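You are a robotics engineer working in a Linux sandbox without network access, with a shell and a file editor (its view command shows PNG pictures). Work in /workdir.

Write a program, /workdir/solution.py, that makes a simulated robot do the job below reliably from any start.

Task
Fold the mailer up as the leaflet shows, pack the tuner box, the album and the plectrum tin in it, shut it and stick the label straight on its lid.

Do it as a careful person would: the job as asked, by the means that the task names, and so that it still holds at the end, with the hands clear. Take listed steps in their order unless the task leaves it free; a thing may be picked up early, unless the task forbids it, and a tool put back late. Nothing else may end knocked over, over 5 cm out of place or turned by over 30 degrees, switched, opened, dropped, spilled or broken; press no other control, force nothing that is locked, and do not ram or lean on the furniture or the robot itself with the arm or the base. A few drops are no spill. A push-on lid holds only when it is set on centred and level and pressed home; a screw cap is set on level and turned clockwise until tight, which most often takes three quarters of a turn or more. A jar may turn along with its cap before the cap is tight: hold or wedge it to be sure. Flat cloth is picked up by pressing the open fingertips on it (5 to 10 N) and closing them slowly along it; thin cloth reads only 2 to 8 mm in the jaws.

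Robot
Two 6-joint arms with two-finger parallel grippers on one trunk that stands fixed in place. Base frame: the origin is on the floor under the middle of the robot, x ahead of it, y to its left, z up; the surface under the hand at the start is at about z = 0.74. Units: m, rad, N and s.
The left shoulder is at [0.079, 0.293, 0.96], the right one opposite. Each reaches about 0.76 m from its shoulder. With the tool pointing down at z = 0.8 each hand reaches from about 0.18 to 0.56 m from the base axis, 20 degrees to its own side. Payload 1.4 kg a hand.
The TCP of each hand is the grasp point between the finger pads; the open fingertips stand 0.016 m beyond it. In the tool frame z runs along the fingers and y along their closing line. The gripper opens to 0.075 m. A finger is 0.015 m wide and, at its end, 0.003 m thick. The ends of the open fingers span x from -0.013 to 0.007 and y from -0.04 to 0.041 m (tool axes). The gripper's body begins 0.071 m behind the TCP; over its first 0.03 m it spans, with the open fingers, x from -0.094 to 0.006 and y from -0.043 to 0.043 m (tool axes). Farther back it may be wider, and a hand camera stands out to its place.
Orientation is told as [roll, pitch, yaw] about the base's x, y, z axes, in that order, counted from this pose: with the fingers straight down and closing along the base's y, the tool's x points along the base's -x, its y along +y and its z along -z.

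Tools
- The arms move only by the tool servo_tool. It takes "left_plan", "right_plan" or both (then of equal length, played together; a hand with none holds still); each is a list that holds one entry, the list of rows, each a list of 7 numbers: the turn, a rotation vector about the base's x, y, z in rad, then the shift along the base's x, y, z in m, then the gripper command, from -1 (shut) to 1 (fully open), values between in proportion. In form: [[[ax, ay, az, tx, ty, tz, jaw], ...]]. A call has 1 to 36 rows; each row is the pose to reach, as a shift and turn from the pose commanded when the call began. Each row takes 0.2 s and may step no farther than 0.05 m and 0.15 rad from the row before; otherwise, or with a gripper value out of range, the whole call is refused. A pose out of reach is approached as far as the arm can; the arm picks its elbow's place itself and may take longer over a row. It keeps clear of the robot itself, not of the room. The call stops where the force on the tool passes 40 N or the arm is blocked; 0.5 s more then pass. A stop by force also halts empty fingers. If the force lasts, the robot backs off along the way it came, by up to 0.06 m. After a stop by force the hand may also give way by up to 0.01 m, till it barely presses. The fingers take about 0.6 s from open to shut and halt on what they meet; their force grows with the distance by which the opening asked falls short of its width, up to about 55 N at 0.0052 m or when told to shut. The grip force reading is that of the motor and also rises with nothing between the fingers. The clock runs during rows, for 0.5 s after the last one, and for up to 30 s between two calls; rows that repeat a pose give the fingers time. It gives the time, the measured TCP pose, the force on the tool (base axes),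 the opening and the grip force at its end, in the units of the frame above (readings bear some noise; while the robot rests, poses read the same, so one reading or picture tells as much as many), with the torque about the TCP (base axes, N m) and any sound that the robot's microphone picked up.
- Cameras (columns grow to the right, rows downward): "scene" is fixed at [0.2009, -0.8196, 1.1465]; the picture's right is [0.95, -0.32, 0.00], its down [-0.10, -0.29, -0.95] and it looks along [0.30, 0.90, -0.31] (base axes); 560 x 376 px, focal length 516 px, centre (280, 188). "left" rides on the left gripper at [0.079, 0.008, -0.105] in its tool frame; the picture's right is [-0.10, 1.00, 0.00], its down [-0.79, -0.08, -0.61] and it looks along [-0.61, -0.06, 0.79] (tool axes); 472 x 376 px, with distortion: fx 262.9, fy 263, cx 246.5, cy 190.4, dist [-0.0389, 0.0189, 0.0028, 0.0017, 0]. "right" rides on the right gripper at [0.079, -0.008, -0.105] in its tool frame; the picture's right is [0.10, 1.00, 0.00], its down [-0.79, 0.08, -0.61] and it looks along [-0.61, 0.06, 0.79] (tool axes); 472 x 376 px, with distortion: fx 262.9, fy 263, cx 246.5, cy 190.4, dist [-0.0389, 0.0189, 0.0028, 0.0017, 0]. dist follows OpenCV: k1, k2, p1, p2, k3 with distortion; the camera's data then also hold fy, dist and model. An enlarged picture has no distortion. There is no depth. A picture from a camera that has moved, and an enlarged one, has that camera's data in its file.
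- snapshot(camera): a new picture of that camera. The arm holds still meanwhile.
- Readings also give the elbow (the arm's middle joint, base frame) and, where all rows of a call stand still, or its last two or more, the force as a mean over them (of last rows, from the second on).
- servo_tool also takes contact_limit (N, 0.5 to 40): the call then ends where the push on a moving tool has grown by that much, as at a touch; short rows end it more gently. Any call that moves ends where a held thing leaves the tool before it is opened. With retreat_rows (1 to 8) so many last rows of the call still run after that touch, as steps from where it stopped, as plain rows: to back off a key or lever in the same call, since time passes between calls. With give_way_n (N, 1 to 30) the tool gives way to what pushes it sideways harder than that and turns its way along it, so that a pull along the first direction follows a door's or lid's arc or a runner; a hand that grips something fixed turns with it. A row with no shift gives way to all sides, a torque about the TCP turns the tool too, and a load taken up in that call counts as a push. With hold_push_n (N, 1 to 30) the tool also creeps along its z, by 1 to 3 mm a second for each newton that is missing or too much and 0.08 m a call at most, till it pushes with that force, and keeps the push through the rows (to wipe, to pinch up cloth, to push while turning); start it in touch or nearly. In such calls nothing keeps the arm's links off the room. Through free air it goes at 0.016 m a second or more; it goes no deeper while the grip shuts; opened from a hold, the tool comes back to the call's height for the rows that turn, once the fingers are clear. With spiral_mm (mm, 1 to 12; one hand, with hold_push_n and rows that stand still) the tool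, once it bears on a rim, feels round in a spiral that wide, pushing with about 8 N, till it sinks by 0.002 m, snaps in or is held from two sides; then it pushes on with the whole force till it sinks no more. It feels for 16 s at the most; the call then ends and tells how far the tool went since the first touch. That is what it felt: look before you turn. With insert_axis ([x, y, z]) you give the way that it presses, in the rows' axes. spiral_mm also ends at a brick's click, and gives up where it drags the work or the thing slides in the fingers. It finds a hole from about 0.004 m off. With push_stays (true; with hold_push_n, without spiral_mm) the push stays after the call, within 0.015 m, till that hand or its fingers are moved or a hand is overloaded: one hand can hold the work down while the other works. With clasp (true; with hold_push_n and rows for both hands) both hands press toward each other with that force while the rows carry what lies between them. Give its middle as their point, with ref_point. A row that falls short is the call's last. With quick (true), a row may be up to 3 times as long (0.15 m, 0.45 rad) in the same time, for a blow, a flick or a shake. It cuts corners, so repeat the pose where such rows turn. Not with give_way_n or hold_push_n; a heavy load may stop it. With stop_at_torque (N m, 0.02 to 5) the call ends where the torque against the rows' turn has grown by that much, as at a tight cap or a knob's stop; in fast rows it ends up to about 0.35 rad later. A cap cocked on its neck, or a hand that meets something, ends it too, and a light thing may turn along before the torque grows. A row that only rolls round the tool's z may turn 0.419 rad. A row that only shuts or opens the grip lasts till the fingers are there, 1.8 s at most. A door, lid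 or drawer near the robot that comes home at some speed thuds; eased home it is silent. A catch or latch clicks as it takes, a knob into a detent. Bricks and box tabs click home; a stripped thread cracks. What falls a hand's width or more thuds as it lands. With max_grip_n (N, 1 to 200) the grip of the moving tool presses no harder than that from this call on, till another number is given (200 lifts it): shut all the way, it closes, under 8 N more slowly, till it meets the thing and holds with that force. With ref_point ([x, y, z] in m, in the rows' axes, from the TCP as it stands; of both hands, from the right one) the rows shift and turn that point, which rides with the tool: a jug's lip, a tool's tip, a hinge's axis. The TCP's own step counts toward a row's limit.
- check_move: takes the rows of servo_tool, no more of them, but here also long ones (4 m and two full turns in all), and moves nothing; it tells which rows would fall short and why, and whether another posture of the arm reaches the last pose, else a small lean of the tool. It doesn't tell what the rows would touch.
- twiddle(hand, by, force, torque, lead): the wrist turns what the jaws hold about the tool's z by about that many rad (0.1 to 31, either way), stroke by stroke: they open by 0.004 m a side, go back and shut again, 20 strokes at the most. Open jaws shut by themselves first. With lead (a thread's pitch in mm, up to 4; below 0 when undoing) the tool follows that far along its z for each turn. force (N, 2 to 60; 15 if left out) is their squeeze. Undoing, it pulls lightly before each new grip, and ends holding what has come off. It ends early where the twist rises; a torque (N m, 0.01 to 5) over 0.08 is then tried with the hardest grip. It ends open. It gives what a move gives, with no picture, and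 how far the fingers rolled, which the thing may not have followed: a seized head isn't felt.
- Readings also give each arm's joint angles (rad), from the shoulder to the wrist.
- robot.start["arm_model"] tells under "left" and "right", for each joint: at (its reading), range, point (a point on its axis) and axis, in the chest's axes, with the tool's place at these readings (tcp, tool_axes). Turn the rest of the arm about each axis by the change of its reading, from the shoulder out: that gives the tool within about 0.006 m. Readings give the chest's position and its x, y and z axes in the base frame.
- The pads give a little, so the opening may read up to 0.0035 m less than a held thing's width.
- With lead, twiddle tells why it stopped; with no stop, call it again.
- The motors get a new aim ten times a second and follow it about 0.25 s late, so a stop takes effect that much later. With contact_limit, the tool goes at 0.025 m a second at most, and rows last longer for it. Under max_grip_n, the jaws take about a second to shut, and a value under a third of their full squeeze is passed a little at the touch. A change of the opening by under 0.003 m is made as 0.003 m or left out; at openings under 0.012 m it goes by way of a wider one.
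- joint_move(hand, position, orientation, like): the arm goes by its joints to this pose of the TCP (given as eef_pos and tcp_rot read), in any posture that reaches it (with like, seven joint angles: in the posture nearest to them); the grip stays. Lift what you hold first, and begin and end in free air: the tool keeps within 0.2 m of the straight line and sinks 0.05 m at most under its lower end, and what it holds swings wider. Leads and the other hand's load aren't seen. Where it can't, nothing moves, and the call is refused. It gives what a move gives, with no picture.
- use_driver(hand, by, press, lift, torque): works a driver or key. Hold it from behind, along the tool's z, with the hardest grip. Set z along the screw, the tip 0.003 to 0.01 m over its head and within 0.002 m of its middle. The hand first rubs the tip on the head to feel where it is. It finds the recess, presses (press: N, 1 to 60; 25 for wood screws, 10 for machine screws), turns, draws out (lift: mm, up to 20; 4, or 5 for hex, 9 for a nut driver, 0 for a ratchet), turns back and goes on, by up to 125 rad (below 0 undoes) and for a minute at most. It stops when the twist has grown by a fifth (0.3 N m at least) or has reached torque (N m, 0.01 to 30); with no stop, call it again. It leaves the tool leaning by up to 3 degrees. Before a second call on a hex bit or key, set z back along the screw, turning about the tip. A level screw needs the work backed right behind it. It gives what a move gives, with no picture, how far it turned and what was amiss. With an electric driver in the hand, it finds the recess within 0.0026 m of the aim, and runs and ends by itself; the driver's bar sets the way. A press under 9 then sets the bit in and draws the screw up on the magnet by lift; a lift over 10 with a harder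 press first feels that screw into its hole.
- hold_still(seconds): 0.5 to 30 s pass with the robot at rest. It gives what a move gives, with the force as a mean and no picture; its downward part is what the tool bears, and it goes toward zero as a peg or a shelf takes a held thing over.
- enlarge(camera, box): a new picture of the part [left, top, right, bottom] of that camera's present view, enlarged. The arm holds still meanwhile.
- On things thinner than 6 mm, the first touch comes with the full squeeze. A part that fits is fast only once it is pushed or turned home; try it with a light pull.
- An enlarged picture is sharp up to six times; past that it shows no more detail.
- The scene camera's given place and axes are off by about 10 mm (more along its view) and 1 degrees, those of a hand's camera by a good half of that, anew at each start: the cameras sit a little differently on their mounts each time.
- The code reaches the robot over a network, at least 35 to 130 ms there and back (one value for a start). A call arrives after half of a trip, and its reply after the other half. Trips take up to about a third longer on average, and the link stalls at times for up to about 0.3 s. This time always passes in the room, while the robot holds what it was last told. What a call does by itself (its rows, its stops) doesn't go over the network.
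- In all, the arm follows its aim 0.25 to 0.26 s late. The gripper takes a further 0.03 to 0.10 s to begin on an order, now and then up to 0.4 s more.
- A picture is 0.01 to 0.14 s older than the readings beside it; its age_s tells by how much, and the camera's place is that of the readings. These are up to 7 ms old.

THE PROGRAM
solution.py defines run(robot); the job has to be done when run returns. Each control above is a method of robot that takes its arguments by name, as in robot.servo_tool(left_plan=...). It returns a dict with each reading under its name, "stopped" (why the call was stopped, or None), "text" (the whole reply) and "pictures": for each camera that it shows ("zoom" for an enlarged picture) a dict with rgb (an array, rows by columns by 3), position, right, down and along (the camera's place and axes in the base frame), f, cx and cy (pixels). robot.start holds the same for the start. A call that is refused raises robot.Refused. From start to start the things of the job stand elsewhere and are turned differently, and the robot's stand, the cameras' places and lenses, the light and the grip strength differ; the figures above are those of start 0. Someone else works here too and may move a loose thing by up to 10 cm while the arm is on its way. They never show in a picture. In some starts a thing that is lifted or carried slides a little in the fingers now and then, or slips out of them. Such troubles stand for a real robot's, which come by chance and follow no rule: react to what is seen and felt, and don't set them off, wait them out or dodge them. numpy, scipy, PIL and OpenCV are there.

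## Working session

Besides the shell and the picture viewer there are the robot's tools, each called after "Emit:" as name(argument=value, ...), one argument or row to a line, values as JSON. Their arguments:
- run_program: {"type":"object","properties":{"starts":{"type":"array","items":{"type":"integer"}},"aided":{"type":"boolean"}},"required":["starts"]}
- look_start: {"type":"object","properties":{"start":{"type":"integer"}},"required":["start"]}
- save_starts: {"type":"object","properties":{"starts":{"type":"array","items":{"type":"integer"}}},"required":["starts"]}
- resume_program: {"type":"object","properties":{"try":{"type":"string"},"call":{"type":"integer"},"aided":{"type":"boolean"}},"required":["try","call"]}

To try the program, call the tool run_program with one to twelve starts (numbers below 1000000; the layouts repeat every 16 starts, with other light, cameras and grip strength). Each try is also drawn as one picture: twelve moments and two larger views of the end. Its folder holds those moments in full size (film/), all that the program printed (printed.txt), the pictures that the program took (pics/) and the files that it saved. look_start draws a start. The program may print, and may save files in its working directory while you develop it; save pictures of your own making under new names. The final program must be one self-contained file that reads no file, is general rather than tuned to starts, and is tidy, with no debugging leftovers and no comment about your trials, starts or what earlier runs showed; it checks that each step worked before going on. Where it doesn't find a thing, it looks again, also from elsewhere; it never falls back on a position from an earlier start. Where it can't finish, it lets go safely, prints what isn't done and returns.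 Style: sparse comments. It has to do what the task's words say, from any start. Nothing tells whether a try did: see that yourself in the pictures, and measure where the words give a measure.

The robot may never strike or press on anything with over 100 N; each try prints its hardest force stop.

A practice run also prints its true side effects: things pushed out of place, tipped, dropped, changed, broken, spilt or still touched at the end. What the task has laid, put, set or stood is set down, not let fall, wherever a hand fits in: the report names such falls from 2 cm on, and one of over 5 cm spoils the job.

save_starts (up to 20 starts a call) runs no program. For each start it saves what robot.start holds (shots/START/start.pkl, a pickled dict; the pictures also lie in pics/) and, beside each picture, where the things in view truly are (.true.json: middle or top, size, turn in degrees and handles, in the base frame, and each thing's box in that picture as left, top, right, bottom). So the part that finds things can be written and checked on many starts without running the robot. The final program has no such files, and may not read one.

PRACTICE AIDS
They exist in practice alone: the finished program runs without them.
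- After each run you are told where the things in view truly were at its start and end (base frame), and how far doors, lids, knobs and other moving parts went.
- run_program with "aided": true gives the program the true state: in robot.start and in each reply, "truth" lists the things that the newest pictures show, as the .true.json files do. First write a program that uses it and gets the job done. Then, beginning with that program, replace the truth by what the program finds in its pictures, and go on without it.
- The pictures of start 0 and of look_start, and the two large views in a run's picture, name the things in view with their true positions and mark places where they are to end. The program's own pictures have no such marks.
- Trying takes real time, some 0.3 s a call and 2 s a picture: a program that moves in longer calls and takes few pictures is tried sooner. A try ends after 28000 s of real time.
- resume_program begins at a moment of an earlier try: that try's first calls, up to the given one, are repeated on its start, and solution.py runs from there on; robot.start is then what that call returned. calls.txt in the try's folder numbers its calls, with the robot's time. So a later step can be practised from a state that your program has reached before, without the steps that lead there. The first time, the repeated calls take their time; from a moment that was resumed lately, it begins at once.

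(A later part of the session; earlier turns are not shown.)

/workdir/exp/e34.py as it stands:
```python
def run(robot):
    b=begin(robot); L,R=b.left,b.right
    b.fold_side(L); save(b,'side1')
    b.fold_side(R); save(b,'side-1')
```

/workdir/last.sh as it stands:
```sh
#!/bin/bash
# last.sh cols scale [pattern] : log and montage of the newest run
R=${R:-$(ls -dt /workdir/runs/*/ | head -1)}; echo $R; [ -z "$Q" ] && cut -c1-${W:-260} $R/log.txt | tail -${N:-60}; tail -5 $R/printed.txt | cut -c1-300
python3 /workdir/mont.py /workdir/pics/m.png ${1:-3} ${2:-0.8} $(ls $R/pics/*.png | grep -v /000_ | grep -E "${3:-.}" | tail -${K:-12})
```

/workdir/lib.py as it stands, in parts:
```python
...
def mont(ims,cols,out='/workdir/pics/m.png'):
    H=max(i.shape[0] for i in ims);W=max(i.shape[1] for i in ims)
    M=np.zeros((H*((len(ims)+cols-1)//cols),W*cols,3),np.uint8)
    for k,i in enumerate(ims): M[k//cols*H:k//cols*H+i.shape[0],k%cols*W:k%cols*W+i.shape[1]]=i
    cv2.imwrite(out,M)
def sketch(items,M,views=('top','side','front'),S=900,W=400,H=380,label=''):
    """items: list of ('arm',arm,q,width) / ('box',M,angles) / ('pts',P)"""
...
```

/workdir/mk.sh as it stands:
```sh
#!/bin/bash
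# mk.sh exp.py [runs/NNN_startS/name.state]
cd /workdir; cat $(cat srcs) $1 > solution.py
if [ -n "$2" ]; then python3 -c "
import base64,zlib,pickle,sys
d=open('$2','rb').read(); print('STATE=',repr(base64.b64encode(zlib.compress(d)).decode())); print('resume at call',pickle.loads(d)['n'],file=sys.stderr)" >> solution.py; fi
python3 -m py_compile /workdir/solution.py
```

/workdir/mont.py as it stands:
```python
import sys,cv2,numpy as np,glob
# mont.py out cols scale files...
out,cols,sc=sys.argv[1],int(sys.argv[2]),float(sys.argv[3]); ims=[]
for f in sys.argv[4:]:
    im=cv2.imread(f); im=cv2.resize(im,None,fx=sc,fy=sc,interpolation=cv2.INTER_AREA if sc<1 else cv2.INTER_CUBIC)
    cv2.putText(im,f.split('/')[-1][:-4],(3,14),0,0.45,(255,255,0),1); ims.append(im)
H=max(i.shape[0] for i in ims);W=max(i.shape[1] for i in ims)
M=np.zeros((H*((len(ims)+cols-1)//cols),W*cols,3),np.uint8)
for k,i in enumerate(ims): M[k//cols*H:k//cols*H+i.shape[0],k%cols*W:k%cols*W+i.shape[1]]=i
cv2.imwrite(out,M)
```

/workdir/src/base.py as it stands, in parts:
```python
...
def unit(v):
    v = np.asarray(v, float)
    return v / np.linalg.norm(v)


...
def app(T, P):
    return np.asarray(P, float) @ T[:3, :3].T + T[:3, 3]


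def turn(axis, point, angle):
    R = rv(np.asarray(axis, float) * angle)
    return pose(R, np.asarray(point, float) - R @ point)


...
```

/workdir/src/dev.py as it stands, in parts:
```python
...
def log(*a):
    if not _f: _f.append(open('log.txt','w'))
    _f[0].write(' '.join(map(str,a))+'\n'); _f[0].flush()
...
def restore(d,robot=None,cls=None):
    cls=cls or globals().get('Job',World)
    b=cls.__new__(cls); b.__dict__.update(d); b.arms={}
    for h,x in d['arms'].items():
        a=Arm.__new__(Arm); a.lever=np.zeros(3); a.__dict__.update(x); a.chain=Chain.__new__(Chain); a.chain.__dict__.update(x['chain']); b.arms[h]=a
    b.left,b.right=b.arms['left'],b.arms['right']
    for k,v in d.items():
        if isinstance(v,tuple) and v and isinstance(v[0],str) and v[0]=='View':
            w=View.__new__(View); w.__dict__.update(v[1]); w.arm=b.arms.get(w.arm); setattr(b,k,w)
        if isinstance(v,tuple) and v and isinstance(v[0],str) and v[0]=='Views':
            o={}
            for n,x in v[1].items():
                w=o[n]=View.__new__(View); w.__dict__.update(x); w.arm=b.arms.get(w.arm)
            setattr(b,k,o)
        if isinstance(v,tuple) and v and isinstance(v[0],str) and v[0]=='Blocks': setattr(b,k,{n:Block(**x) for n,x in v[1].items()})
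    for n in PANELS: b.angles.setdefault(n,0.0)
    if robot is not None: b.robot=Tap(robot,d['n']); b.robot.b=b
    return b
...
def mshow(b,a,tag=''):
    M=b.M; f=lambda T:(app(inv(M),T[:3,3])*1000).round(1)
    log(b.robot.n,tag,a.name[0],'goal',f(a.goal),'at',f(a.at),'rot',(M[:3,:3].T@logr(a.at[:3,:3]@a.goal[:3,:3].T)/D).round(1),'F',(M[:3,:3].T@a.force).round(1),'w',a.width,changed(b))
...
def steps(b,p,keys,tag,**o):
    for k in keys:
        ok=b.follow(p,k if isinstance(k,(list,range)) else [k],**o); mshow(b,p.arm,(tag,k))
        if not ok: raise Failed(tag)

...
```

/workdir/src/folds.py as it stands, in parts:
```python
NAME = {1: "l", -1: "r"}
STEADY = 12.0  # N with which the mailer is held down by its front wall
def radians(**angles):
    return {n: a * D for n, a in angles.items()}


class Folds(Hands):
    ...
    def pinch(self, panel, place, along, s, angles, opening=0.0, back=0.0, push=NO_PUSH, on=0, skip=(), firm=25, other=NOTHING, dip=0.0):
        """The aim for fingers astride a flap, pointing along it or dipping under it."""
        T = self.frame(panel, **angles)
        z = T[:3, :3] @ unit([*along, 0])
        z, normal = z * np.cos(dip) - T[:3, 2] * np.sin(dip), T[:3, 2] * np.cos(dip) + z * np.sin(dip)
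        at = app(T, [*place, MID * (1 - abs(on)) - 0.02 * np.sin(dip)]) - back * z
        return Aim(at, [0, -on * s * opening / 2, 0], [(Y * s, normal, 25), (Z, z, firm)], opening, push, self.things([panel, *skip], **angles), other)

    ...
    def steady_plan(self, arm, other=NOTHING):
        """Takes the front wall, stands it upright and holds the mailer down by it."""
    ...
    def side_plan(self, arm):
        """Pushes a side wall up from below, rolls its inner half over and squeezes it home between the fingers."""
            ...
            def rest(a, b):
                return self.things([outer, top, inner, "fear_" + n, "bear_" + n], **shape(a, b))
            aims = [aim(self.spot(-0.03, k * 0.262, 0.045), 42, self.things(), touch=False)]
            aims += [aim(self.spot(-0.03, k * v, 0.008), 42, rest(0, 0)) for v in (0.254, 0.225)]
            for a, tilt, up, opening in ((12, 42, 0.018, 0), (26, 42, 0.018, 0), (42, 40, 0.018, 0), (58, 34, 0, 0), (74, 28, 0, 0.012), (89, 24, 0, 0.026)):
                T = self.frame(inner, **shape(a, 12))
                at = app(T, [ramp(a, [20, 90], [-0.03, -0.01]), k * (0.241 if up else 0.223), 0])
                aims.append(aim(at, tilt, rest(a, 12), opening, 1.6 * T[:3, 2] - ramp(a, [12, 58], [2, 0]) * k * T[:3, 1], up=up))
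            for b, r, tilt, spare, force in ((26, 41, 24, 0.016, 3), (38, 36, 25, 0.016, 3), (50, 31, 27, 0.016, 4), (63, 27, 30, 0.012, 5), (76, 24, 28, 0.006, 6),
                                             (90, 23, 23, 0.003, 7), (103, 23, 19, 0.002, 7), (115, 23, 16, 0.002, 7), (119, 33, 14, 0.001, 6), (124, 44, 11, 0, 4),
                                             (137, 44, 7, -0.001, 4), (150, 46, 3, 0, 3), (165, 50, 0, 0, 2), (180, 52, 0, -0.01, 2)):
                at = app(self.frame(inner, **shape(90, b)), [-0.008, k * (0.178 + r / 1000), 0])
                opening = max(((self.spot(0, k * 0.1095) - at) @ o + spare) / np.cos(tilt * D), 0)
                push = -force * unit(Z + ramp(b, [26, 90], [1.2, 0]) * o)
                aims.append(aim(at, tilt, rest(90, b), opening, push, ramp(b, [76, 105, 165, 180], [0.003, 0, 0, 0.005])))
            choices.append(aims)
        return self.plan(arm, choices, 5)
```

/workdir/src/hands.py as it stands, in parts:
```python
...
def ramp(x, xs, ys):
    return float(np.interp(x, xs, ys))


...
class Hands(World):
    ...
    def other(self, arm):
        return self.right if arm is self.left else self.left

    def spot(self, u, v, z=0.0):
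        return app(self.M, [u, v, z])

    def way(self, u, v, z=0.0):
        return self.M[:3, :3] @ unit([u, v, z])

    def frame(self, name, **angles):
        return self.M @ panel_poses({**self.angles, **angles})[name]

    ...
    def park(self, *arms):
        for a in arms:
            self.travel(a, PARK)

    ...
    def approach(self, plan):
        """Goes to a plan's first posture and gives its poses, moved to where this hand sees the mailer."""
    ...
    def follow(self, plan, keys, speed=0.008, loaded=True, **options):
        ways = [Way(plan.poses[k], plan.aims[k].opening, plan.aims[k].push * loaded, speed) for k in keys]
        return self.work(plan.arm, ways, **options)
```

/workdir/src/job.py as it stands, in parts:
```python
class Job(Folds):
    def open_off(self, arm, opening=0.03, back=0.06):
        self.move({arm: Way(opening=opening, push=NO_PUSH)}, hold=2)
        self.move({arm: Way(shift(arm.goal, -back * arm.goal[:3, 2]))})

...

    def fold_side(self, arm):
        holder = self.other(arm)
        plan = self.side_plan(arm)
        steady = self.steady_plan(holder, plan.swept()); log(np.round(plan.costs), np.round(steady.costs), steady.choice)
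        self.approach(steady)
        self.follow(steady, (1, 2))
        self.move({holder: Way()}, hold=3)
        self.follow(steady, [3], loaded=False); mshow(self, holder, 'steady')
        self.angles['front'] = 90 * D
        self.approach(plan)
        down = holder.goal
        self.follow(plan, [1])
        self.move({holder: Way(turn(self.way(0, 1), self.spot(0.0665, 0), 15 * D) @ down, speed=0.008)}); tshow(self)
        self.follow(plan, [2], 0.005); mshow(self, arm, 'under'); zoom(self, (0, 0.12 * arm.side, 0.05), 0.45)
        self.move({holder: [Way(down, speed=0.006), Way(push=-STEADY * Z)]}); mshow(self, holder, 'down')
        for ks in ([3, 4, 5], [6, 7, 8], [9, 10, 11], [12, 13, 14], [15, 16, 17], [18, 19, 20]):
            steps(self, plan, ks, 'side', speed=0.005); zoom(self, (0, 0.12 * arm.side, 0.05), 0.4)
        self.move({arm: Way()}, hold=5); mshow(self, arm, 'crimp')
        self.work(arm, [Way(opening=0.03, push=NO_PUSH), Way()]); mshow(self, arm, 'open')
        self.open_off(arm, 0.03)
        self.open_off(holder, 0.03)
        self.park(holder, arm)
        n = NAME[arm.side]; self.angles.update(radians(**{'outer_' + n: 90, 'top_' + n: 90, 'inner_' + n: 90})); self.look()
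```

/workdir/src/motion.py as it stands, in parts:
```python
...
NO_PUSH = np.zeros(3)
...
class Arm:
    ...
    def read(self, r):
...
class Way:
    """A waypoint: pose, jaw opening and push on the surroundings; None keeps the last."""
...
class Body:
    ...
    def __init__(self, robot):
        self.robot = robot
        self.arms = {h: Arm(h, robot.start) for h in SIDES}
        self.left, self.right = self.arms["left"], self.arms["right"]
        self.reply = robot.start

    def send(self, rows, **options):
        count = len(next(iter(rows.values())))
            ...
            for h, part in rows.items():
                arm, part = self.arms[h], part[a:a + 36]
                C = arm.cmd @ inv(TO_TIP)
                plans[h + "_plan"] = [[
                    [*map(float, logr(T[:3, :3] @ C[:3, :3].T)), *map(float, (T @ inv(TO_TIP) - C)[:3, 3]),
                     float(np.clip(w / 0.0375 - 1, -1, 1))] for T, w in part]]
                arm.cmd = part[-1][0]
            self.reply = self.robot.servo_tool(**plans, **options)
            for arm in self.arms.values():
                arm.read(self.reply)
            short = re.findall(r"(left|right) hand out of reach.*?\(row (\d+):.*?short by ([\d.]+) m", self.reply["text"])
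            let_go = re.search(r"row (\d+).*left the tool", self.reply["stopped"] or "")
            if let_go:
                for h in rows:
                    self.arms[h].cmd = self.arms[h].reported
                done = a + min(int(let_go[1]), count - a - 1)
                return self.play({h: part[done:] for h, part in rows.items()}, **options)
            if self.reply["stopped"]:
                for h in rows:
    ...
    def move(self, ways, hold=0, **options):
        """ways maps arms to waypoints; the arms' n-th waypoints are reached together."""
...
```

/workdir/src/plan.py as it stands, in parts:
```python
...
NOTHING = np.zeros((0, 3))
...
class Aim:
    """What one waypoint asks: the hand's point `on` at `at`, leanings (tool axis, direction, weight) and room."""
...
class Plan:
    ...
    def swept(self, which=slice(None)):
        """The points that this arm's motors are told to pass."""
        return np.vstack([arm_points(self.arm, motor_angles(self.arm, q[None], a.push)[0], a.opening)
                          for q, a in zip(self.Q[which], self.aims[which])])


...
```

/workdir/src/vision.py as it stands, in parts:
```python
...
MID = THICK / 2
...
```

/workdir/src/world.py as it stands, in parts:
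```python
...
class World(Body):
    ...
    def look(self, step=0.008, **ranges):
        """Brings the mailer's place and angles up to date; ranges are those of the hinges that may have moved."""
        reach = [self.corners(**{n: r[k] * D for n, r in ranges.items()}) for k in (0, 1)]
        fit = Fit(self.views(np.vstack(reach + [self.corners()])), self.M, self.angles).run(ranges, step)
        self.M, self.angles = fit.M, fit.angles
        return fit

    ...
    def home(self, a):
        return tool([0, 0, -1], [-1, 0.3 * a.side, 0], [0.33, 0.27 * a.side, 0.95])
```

```bash
cd /workdir; python3 - <<'E'
s=open('src/folds.py').read()
s=s.replace("(137, 44, 7, -0.001, 4), (150, 46, 3, 0, 3), (165, 50, 0, 0, 2), (180, 52, 0, -0.01, 2)):","(137, 43, 7, -0.001, 3), (150, 41, 3, 0, 2), (160, 39, 0, 0, 0), (180, 37, 0, -0.01, 0), (180, 52, 0, -0.01, 18)):")
s=s.replace("ramp(b, [76, 105, 165, 180], [0.003, 0, 0, 0.005])","ramp(b, [76, 105, 160, 180], [0.003, 0, 0, 0.005])")
open('src/folds.py','w').write(s)
s=open('src/motion.py').read()
s=s.replace("""            for arm in self.arms.values():
                arm.read(self.reply)
            short""","""            self.clicks += self.reply["text"].count("click")
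            for arm in self.arms.values():
                arm.read(self.reply)
            short""").replace("        self.reply = robot.start\n","        self.reply = robot.start\n        self.clicks = 0\n")
open('src/motion.py','w').write(s)
s=open('src/dev.py').read()
s=s.replace("b=cls.__new__(cls); b.__dict__.update(d)","b=cls.__new__(cls); b.clicks=0; b.__dict__.update(d)")
open('src/dev.py','w').write(s)
s=open('src/job.py').read()
s=s[:s.index("    def fold_side(self, arm):")]+'''    def steady(self, holder, plan):
        """Takes the front wall, clear of the other hand's plan."""
        steady = self.steady_plan(holder, plan.swept()); log(np.round(plan.costs), np.round(steady.costs), steady.choice)
        self.approach(steady)
        self.follow(steady, (1, 2))
        self.move({holder: Way()}, hold=3)
        self.follow(steady, [3], loaded=False); mshow(self, holder, 'steady')
        self.angles["front"] = 90 * D

    def fold_side(self, arm):
        holder, k, n = self.other(arm), arm.side, NAME[arm.side]
        plan = self.side_plan(arm)
        self.steady(holder, plan)
        poses, down = self.approach(plan), holder.goal
        tip = turn(self.way(k, 0), self.spot(0, -k * 0.108), 4.5 * D) @ turn(self.way(0, 1), self.spot(0.0665, 0), 4 * D)
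        self.follow(plan, [1])
        self.move({holder: Way(tip @ down, speed=0.004)})
        self.follow(plan, [2], 0.005)
        self.move({holder: [Way(down, speed=0.004), Way(push=-STEADY * Z)], arm: Way(poses[3], push=plan.aims[3].push, speed=0.004)})
        steps(self, plan, [[4, 5, 6, 7, 8], [9, 10, 11, 12], [13, 14], [15, 16], [17, 18], [19, 20, 21]], 'side', speed=0.005)
        self.clicks = 0
        for stroke in range(6):
            self.follow(plan, [22], 0.005, max_grip_n=200)
            self.move({arm: Way()}, hold=4); mshow(self, arm, 'crimp')
            self.move({arm: Way()}, hold=2, max_grip_n=14 + 2 * stroke)
            self.move({arm: [Way(push=-(13 + 2 * stroke) * Z), Way(poses[23], speed=0.002)]}); mshow(self, arm, 'stroke')
            self.move({arm: Way(push=NO_PUSH)})
            arm.rest()
            self.move({arm: Way(opening=0.016)}, hold=1, max_grip_n=200)
            if self.clicks and stroke:
                break
            self.move({arm: Way(poses[22])})
        self.open_off(arm, 0.03)
        self.open_off(holder, 0.03)
        self.park(holder, arm)
        self.angles.update(radians(**{"outer_" + n: 90, "top_" + n: 84, "inner_" + n: 96}))
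        self.look()
'''
open('src/job.py','w').write(s)
E
./mk.sh exp/e34.py runs/053_start3/stood.state
```

```text
resume at call 249
```

Emit:
resume_program(
  try="053_start3",
  call=249,
  aided=true,
)

```text
start 3: the program ran to its end; ended at 731 s after 85 calls; force stops 0; side effects: none; picture: runs/061_start3/film.png
truly, at the start (base frame, m): mailer middle [0.364, -0.008, 0.741], turned -90.0 degrees; tuner box middle [0.432, 0.293, 0.749], turned 22.0 degrees; mailer inside top [0.368, -0.008, 0.743], turned -90.0 degrees; album middle [0.573, 0.24, 0.748], turned 86.0 degrees; plectrum tin middle [0.256, 0.31, 0.748], turned -111.0 degrees; label middle [0.484, -0.266, 0.815], turned -97.0 degrees; mailer front wall middle [0.266, -0.007, 0.741], turned to 0.0 degrees (shut 90.0, open 0.0); mailer right front ear middle [0.266, -0.142, 0.741], turned to -0.0 degrees (shut 90.0, open 0.0); mailer left inner wall middle [0.365, 0.201, 0.741], turned to 0.0 degrees (shut 90.0, open 0.0); mailer right outer wall middle [0.362, -0.148, 0.741], turned to 0.0 degrees (shut 90.0, open 0.0); mailer left wall top middle [0.365, 0.167, 0.741], turned to 0.0 degrees (shut 90.0, open 0.0); mailer right wall top middle [0.362, -0.183, 0.741], turned to 0.0 degrees (shut 90.0, open 0.0); mailer left outer wall middle [0.365, 0.132, 0.741], turned to 0.0 degrees (shut 90.0, open 0.0); mailer left front ear middle [0.268, 0.128, 0.741], turned to -0.0 degrees (shut 90.0, open 0.0); mailer right inner wall middle [0.362, -0.217, 0.741], turned to 0.0 degrees (shut 90.0, open 0.0); mailer back wall middle [0.462, -0.009, 0.741], turned to -0.0 degrees (shut 90.0, open 0.0)
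truly, at the end (base frame, m): mailer middle [0.378, 0.004, 0.741], turned -99.0 degrees; tuner box middle [0.432, 0.293, 0.749], turned 22.0 degrees; mailer inside top [0.382, 0.004, 0.743], turned -99.0 degrees; album middle [0.573, 0.24, 0.748], turned 86.0 degrees; plectrum tin middle [0.256, 0.31, 0.748], turned -111.0 degrees; label middle [0.484, -0.266, 0.815], turned -97.0 degrees; mailer right lid wing middle [0.423, -0.125, 0.871], turned to 0.3 degrees (shut 90.0, open 0.0); mailer tuck flap middle [0.442, -0.006, 0.962], turned to -0.9 degrees (shut 90.0, open 0.0); mailer left lid wing middle [0.463, 0.113, 0.871], turned to -1.2 degrees (shut 90.0, open 0.0); mailer right wall top middle [0.361, -0.1, 0.805], turned to 79.8 degrees (shut 90.0, open 0.0); mailer left wall top middle [0.394, 0.108, 0.805], turned to 80.0 degrees (shut 90.0, open 0.0); mailer lid middle [0.443, -0.006, 0.869], turned to 1.1 degrees (shut 90.0, open 0.0); mailer right front ear middle [0.325, -0.094, 0.772], turned to 89.6 degrees (shut 90.0, open 0.0); mailer right outer wall middle [0.36, -0.103, 0.773], turned to 89.6 degrees (shut 90.0, open 0.0); mailer right inner wall middle [0.362, -0.096, 0.775], turned to 99.4 degrees (shut 90.0, open 0.0); mailer right back ear middle [0.397, -0.105, 0.772], turned to 89.6 degrees (shut 90.0, open 0.0)
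truly, parts that move: mailer front wall turns from 90 (shut) to 0 (open) degrees: 0 at the start, 0 to 91.2 on the way, 89.6 at the end; mailer right front ear turns from 90 (shut) to 0 (open) degrees: -0 at the start, -0 to 90 on the way, 89.6 at the end; mailer left inner wall turns from 90 (shut) to 0 (open) degrees: 0 at the start, 0 to 111.1 on the way, 99.3 at the end; mailer right outer wall turns from 90 (shut) to 0 (open) degrees: 0 at the start, -0.1 to 90.4 on the way, 89.6 at the end; mailer left wall top turns from 90 (shut) to 0 (open) degrees: 0 at the start, 0 to 98.1 on the way, 80 at the end; mailer right wall top turns from 90 (shut) to 0 (open) degrees: 0 at the start, 0 to 98 on the way, 79.8 at the end; mailer left outer wall turns from 90 (shut) to 0 (open) degrees: 0 at the start, 0 to 90.2 on the way, 89.6 at the end; mailer left front ear turns from 90 (shut) to 0 (open) degrees: -0 at the start, -0 to 89.8 on the way, 89.6 at the end
```

```bash
cd /workdir; N=90 W=220 K=3 ./last.sh 3 0.9 zoom | grep -v travel
```

```text
/workdir/runs/061_start3/
[4. 4. 4. 4. 4. 4. 3. 2. 2. 2. 2. 2. 3. 2. 2. 1. 1. 1. 1. 0. 0. 0. 0. 0.] [0. 0. 0. 0.] 0
   sight right 0.69 [-3.3 -3.2 -0.4]
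256 steady r goal [-66.7 -40.3  35.6] at [-62.  -43.   33.1] rot [-0.2 -0.5 -1.6] F [-0.9 -1.5  0.2] w 0.0022 {'front': 87.7, 'fear_r': 86.7, 'bear_r': 91.3, 'back': 85.4, 'fear_l': 85.9}
   sight left 0.76 [ 4.8  8.3 -2.5]
265 ('side', [4, 5, 6, 7, 8]) l goal [-10.7 116.5 106.9] at [-15.6 113.6 106. ] rot [-1.2  0.9 -0.2] F [-0.9  1.1  0. ] w 0.0259 {'inner_l': 5.0, 'front': 90.9, 'top_l': 5.6, 'outer_l': 89.8, 'fear_l': 89.6, 'wing_l': -1
266 ('side', [9, 10, 11, 12]) l goal [ -8.6 103.9  67. ] at [-13.6  92.7  66.6] rot [-2.5  0.7 -0.7] F [ 0.6 -0.9  4.2] w 0.0479 {'top_l': 59.3, 'inner_l': 12.3}
267 ('side', [13, 14]) l goal [-8.5 97.4 57.5] at [-14.   93.1  54.8] rot [-1.7  1.9 -0.1] F [-2.8  0.4  9.2] w 0.0378 {'top_l': 86.3, 'inner_l': 14.8, 'outer_l': 86.1, 'bear_l': 95.6}
268 ('side', [15, 16]) l goal [-8.5 96.2 48.2] at [-14.   91.9  48.8] rot [-1.7  1.7  0.2] F [ 0.2 -0.3  5.2] w 0.0331 {'top_l': 83.9, 'inner_l': 35.3, 'outer_l': 89.9, 'bear_l': 97.2}
269 ('side', [17, 18]) l goal [-8.5 87.3 33.8] at [-17.6  87.6  27.1] rot [-0.1  2.   0.2] F [-2.4  0.2  2.5] w 0.0464 {'inner_l': 37.4, 'outer_l': 88.6, 'top_l': 98.1, 'bear_l': 89.9, 'back': 87.1}
270 ('side', [19, 20, 21]) l goal [-8.4 98.5 25.9] at [-17.5  95.7  22.8] rot [-1.2  2.   0.5] F [-3.2  1.5  0.7] w 0.0227 {'inner_l': 63.8}
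272 crimp l goal [ -8.4 105.2  25.2] at [-16.3 103.2  24.7] rot [-1.1  1.3  0.3] F [ 1.1 -2.8  1.9] w 0.0086 {'inner_l': 110.4, 'outer_l': 90.0, 'top_l': 69.6}
274 stroke l goal [ -8.5 105.2  10.2] at [-16.2 101.6  21.5] rot [-1.2  1.1 -0.2] F [-6.6 -0.7 30.1] w 0.0086 {'inner_l': 109.4, 'top_l': 70.7}
279 crimp l goal [ -8.4 105.2  25.2] at [-16.3 103.2  16. ] rot [-0.2  1.8 -0.5] F [-1.2  0.6  0.5] w 0.0086 {'inner_l': 111.1, 'top_l': 69.0}
  !! call 281 heard: click, click
281 stroke l goal [ -8.5 105.2  10.2] at [-15.7 101.   14.2] rot [-1.   1.4 -0.7] F [-3.2 -1.2 25.6] w 0.009 {'inner_l': 100.2, 'top_l': 80.1}
  look 292 3 share 0.84 moved [-0. -2.] -1.2 err [1.6 1.5] 0.6 top_l 84/79.9(0.8)
== saved side1 call 292 t 643.2
[5. 5. 5. 5. 5. 4. 3. 2. 2. 1. 2. 2. 3. 3. 4. 2. 2. 1. 1. 0. 0. 0. 0. 8.] [0. 1. 0. 0.] 2
   sight left 0.61 [-2.6 -1.3 -0.4]
298 steady l goal [-66.6  40.1  35.6] at [-66.4  36.3  37.7] rot [-1.5  0.4  0.4] F [2.1 0.1 0. ] w 0.0025 {'inner_l': 99.3, 'back': 88.4}
   sight right 0.67 [-5.  -8.7 -0.2]
306 ('side', [4, 5, 6, 7, 8]) r goal [ -10.5 -115.9  109.1] at [ -12.7 -112.6  107.2] rot [ 1.   1.4 -0.8] F [-2.1 -2.3  0.2] w 0.0259 {'inner_r': 5.3, 'top_r': 5.9, 'outer_r': 87.4, 'fear_r': 89.5}
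307 ('side', [9, 10, 11, 12]) r goal [  -8.5 -103.3   69.5] at [-10.1 -96.8  70.5] rot [ 1.7  1.1 -0.7] F [ 0.7 -0.2  5.9] w 0.05 {'top_r': 47.6, 'inner_r': 12.4, 'outer_r': 90.4}
308 ('side', [13, 14]) r goal [ -8.7 -96.9  60.1] at [-10.  -96.5  57.6] rot [ 0.5  1.  -1.2] F [-0.8 -0.5  6.9] w 0.0374 {'top_r': 92.8, 'outer_r': 83.1}
309 ('side', [15, 16]) r goal [ -8.1 -95.6  50.8] at [ -9.  -93.6  52.1] rot [ 1.2  1.2 -0.6] F [-0.9 -0.3  6.5] w 0.0346 {'top_r': 86.7, 'outer_r': 86.9, 'inner_r': 38.6, 'bear_r': 95.0}
310 ('side', [17, 18]) r goal [ -8.4 -86.6  36.1] at [-13.2 -86.3  32.2] rot [ 0.7  1.5 -1.3] F [-1.3 -1.4  2.8] w 0.0461 {'outer_r': 88.7, 'top_r': 98.0, 'bear_r': 89.8}
311 ('side', [19, 20, 21]) r goal [ -8.3 -97.9  28.1] at [-12.3 -91.3  27.5] rot [ 2.   1.1 -1.4] F [-1.9 -2.3  1.5] w 0.022 {'inner_r': 63.9}
313 crimp r goal [  -8.3 -104.6   27.5] at [-12.  -92.5  28. ] rot [ 2.8  0.9 -1.5] F [-1.2  0.7  4.1] w 0.0191 {'inner_r': 74.4, 'top_r': 89.8}
315 stroke r goal [  -8.7 -104.6   12.4] at [-11.3 -90.5  25.8] rot [ 3.5  1.3 -1.2] F [-4.2 -2.3 25.5] w 0.0194 {'inner_r': 77.7, 'top_r': 87.1}
  !! call 318 stopped: stopped in row 1 (right hand): the held thing left the tool; the commanded pose is now the measured one
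321 crimp r goal [  -8.3 -104.6   27.5] at [ -7.6 -98.6  30.2] rot [ 1.9 -0.1  0.3] F [ 0.9  4.2 -0.2] w 0.0086 {'inner_r': 109.7, 'outer_r': 90.0, 'top_r': 70.4}
  !! call 323 heard: click, click
323 stroke r goal [  -8.7 -104.6   12.4] at [ -7.  -95.8  25.1] rot [1.4 0.  0.3] F [-5.2 -1.3 25.2] w 0.0094 {'inner_r': 100.5, 'top_r': 79.8, 'front': 89.5}
  look 334 3 share 0.75 moved [ 9. 11.] -1.6 err [0.6 1.8] 0.2 top_l 84/80.0(0.7) top_r 84/79.8(0.8)
== saved side-1 call 334 t 730.8
```

View /workdir/pics/m.png

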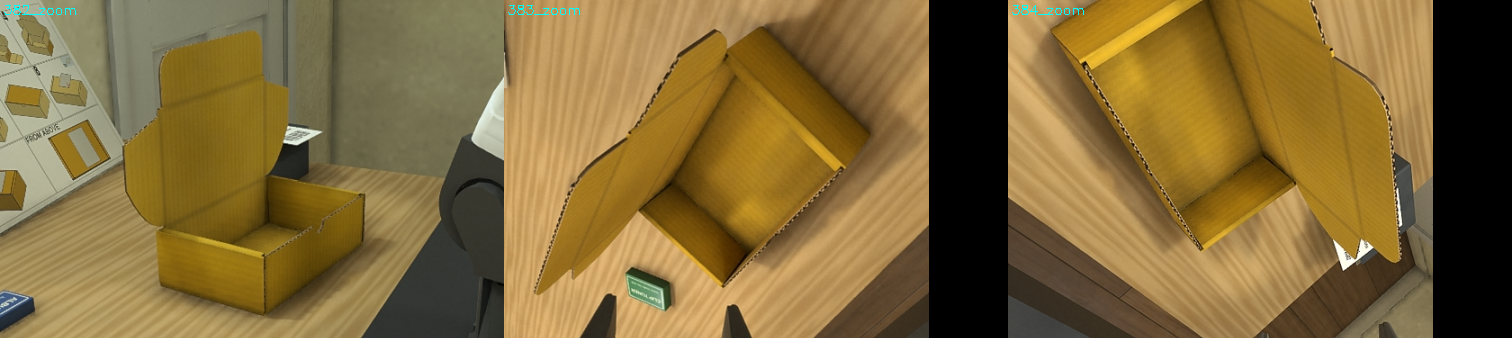

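```bash
cd /workdir
python3 - <<'E'
s=open('src/folds.py').read()
s=s.replace("(137, 43, 7, -0.001, 3), (150, 41, 3, 0, 2), (160, 39, 0, 0, 0), (180, 37, 0, -0.01, 0), (180, 52, 0, -0.01, 18)):","(137, 44, 7, -0.001, 3), (150, 45, 3, 0, 2), (160, 45, 0, 0, 0), (180, 44, 0, -0.01, 0), (180, 50, 0, -0.01, 18)):")
s+='''
    def tuck_plan(self, arm):
        """Takes the tuck flap from the side and rolls it over."""
        k, choices = arm.side, []
        for s in (-1, 1):
            grasp = ("tuck", (0.294, k * 0.066), (-0.42, -k * 0.91), s)
            aims = [self.pinch(*grasp, {}, 0.04, back) for back in (0.06, 0.0)]
            aims += [self.pinch(*grasp, radians(tuck=a), firm=15) for a in (self.angles["tuck"] / D, 28, 54, 78, 100, 118, 134)]
            choices.append(aims + [self.pinch(*grasp, radians(tuck=76), 0.024, 0.06, firm=15)])
        return self.plan(arm, choices, 2)

    def wing_plan(self, arm):
        """One finger pushes a lid wing round; the other passes behind the lid, and they crimp the crease."""
        k, wing, choices = arm.side, "wing_" + NAME[arm.side], []
        T = self.frame("lid")
        R = T[:3, :3]
        keys = [(0, 0.056, 0.19, -0.018, 0.05, 0), (0, 0.056, 0.141, -0.018, 0.05, 0)]
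        for a in (0, 18, 36, 54, 72, 90, 108, 126):
            c, n = np.cos(a * D), np.sin(a * D)
            keys.append((a, 0.056, 0.1005 + 0.041 * c + 0.0015 * n, 0.041 * n - 0.0015 * c - 0.003 * (a < 90), ramp(a, [54, 72, 108, 126], [0.05, 0.062, 0.058, 0.044]), 3.5))
        keys += [(142, 0.06, 0.058, 0.029, 0.033, 2), (148, 0.064, 0.038, 0.029, 0.031, 0), (162, 0.064, 0.038, 0.019, 0.0205, 0), (95, 0.064, 0.15, 0.05, 0.07, 0)]
        for s in (-1, 1):
            aims = []
            for a, height, v, ahead, opening, force in keys:
                leans = [(Y * s, R[:, 2], 20), (Z, R @ [-0.57, -k * 0.82, 0], 8)]
                push = force * R @ [0, -k * np.sin(min(a, 100) * D), np.cos(min(a, 100) * D)]
                things = self.things([wing] * (v < 0.145) + ["lid"] * (a > 100), **radians(**{wing: a}))
                aims.append(Aim(app(T, [0.1295 + height, k * v, MID + ahead]), [0, s * opening / 2, 0], leans, opening, push, things))
            choices.append(aims)
        return self.plan(arm, choices, 4)

    def close_plan(self, arm, other=NOTHING):
        """Rides the tuck crease down between the fingers, squeezes the tuck in behind the front wall and presses the lid home."""
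        now, choices = self.angles["tuck"] / D, []
        for s in (-1, 1):
            aims = []
            for lid, tuck, r, reach, opening, tilt, down, back in (
                    (0, now, 20, 0, 36, 0, 0, 0), (0, now, 20, 0, 36, 0, 0, 0), (3, now + 3, 20, 0, 36, 0, 4, 0), (13, 78, 20, 0, 36, 0, 5.5, 0), (25, 79, 21, 0, 35, 0, 4, 0),
                    (38, 81, 24, 15, 0, 0, 3, 0), (47, 90, 30, 28, 0, 0, 3, 0.5), (54, 104, 36, 42, 0, 0, 3, 2), (60, 115, 38, 48, 0, 0, 3, 3.5),
                    (69, 113, 30, 50, 0, 0, 3, 4), (76, 108, 19, 50, 0, 0, 3, 4), (78, 100, 0, 45, 70, 12, 3, 0), (85, 95, 0, 40, 70, 8, 4, 0), (92, 88, 0, 35, 70, 5, 8, 0)):
                angles = radians(lid=lid, tuck=tuck)
                front = app(self.frame("tuck", **angles), [0.259 + r / 1000, 0, 0])
                rear = app(self.frame("lid", **angles), [0.259 - reach / 1000, 0, 0])
                across = self.way(np.cos(tilt * D), 0, np.sin(tilt * D)) if opening else unit(rear - front)
                width = opening / 1000 or np.linalg.norm(rear - front)
                at = (front + across * width / 2 if r else rear - across * width / 2) + 0.03 * Z * (not aims)
                leans = [(Y * s, across, 25), (Z, np.cross(self.way(0, 1), across), 5)]
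                push = self.way(1, 0) * back - down * Z
                aims.append(Aim(at, leans=leans, opening=width, push=push, things=self.things(["lid", "tuck"], **angles), other=other))
            choices.append(aims)
        return self.plan(arm, choices, 4)

    def stop_plan(self, arm, other=NOTHING):
        """Stands the fingertips on the table, close behind the back wall."""
        leans = [(Z, self.way(-0.35, -0.65 * arm.side, -0.7), 3)]
        down = Aim(self.spot(0.077, 0.02 * arm.side), leans=leans, push=-10 * Z, things=self.things(), other=other, room=0.008)
        above = Aim(down.at + self.way(0.3, 0, 1) * 0.035, leans=leans, things=self.things(), touch=False, room=0.01)
        return self.plan(arm, [[above, down]], 8)
'''
open('src/folds.py','w').write(s)
E
cat > t1.py <<'E'
from lib import *
b=restore(pickle.load(open('runs/061_start3/side-1.state','rb'))); L,R=b.left,b.right
ims=[]
def show(p,ks,angs,extra=[]):
    print(np.round(p.costs),p.choice,'%.1f'%p.cost); print((p.Q[[0,len(p.Q)//2,-2]]/D).round(0))
    for k,an in zip(ks,angs): ims.extend(sketch([('box',b.M,{**b.angles,**radians(**an)}),('arm',p.arm,p.Q[k],p.aims[k].opening)]+extra,b.M,S=700,W=330,H=300,views=('top','side'),label=str(an)))
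t=time.time()
for a in (L,R):
    p=b.tuck_plan(a); h=b.steady_plan(b.other(a),p.swept()); print('hold',np.round(h.costs)); show(p,(2,8) if a is L else (),(dict(tuck=0),dict(tuck=134)),[('arm',h.arm,h.Q[-1],0.003)])
b.angles['tuck']=74*D
for a in (L,R):
    p=b.wing_plan(a); h=b.steady_plan(b.other(a),p.swept()); print('hold',np.round(h.costs)); show(p,(2,7,12) if a is L else (),(dict(wing_l=0),dict(wing_l=90),dict(wing_l=162)),[('arm',h.arm,h.Q[-1],0.003)])
b.angles.update(radians(wing_l=95,wing_r=95))
for a in (R,L):
    p=b.close_plan(a); h=b.stop_plan(b.other(a),p.swept()); print('stop',np.round(h.costs),(h.Q[1]/D).round(0)); show(p,(1,5,8,13) if a is R else (),(dict(lid=0),dict(lid=38,tuck=81),dict(lid=60,tuck=115),dict(lid=92,tuck=88)),[('arm',h.arm,h.Q[-1],0.0)])
print(time.time()-t)
mont(ims,6)
E
python3 t1.py
```

```text
hold [0. 0. 0. 0.]
[ 0.  0.  0.  0.  0.  1.  8. 27. 49.  0.] 1 97.9
[[  0.  40.  77.  79.  26.  70.]
 [  8.  28. 138. -62.  27.  87.]
 [  8.  40. 129. -82.  14.  47.]]
hold [0. 0. 0. 0.]
[ 0. 14. 10.  3.  0.  3. 18. 39. 62.  6.] 0 166.9
[[ -1.  11. 121.  29.  26. 110.]
 [ 14.  20. 156. -76.  50.  93.]
 [ 11.  28. 148. -82.  34.  40.]]Traceback (most recent call last):
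  File "/workdir/t1.py", line 12, in <module>
    p=b.wing_plan(a); h=b.steady_plan(b.other(a),p.swept()); print('hold',np.round(h.costs)); show(p,(2,7,12) if a is L else (),(dict(wing_l=0),dict(wing_l=90),dict(wing_l=162)),[('arm',h.arm,h.Q[-1],0.003)])
  File "<string>", line 223, in wing_plan
TypeError: can't multiply sequence by non-int of type 'numpy.bool'
```

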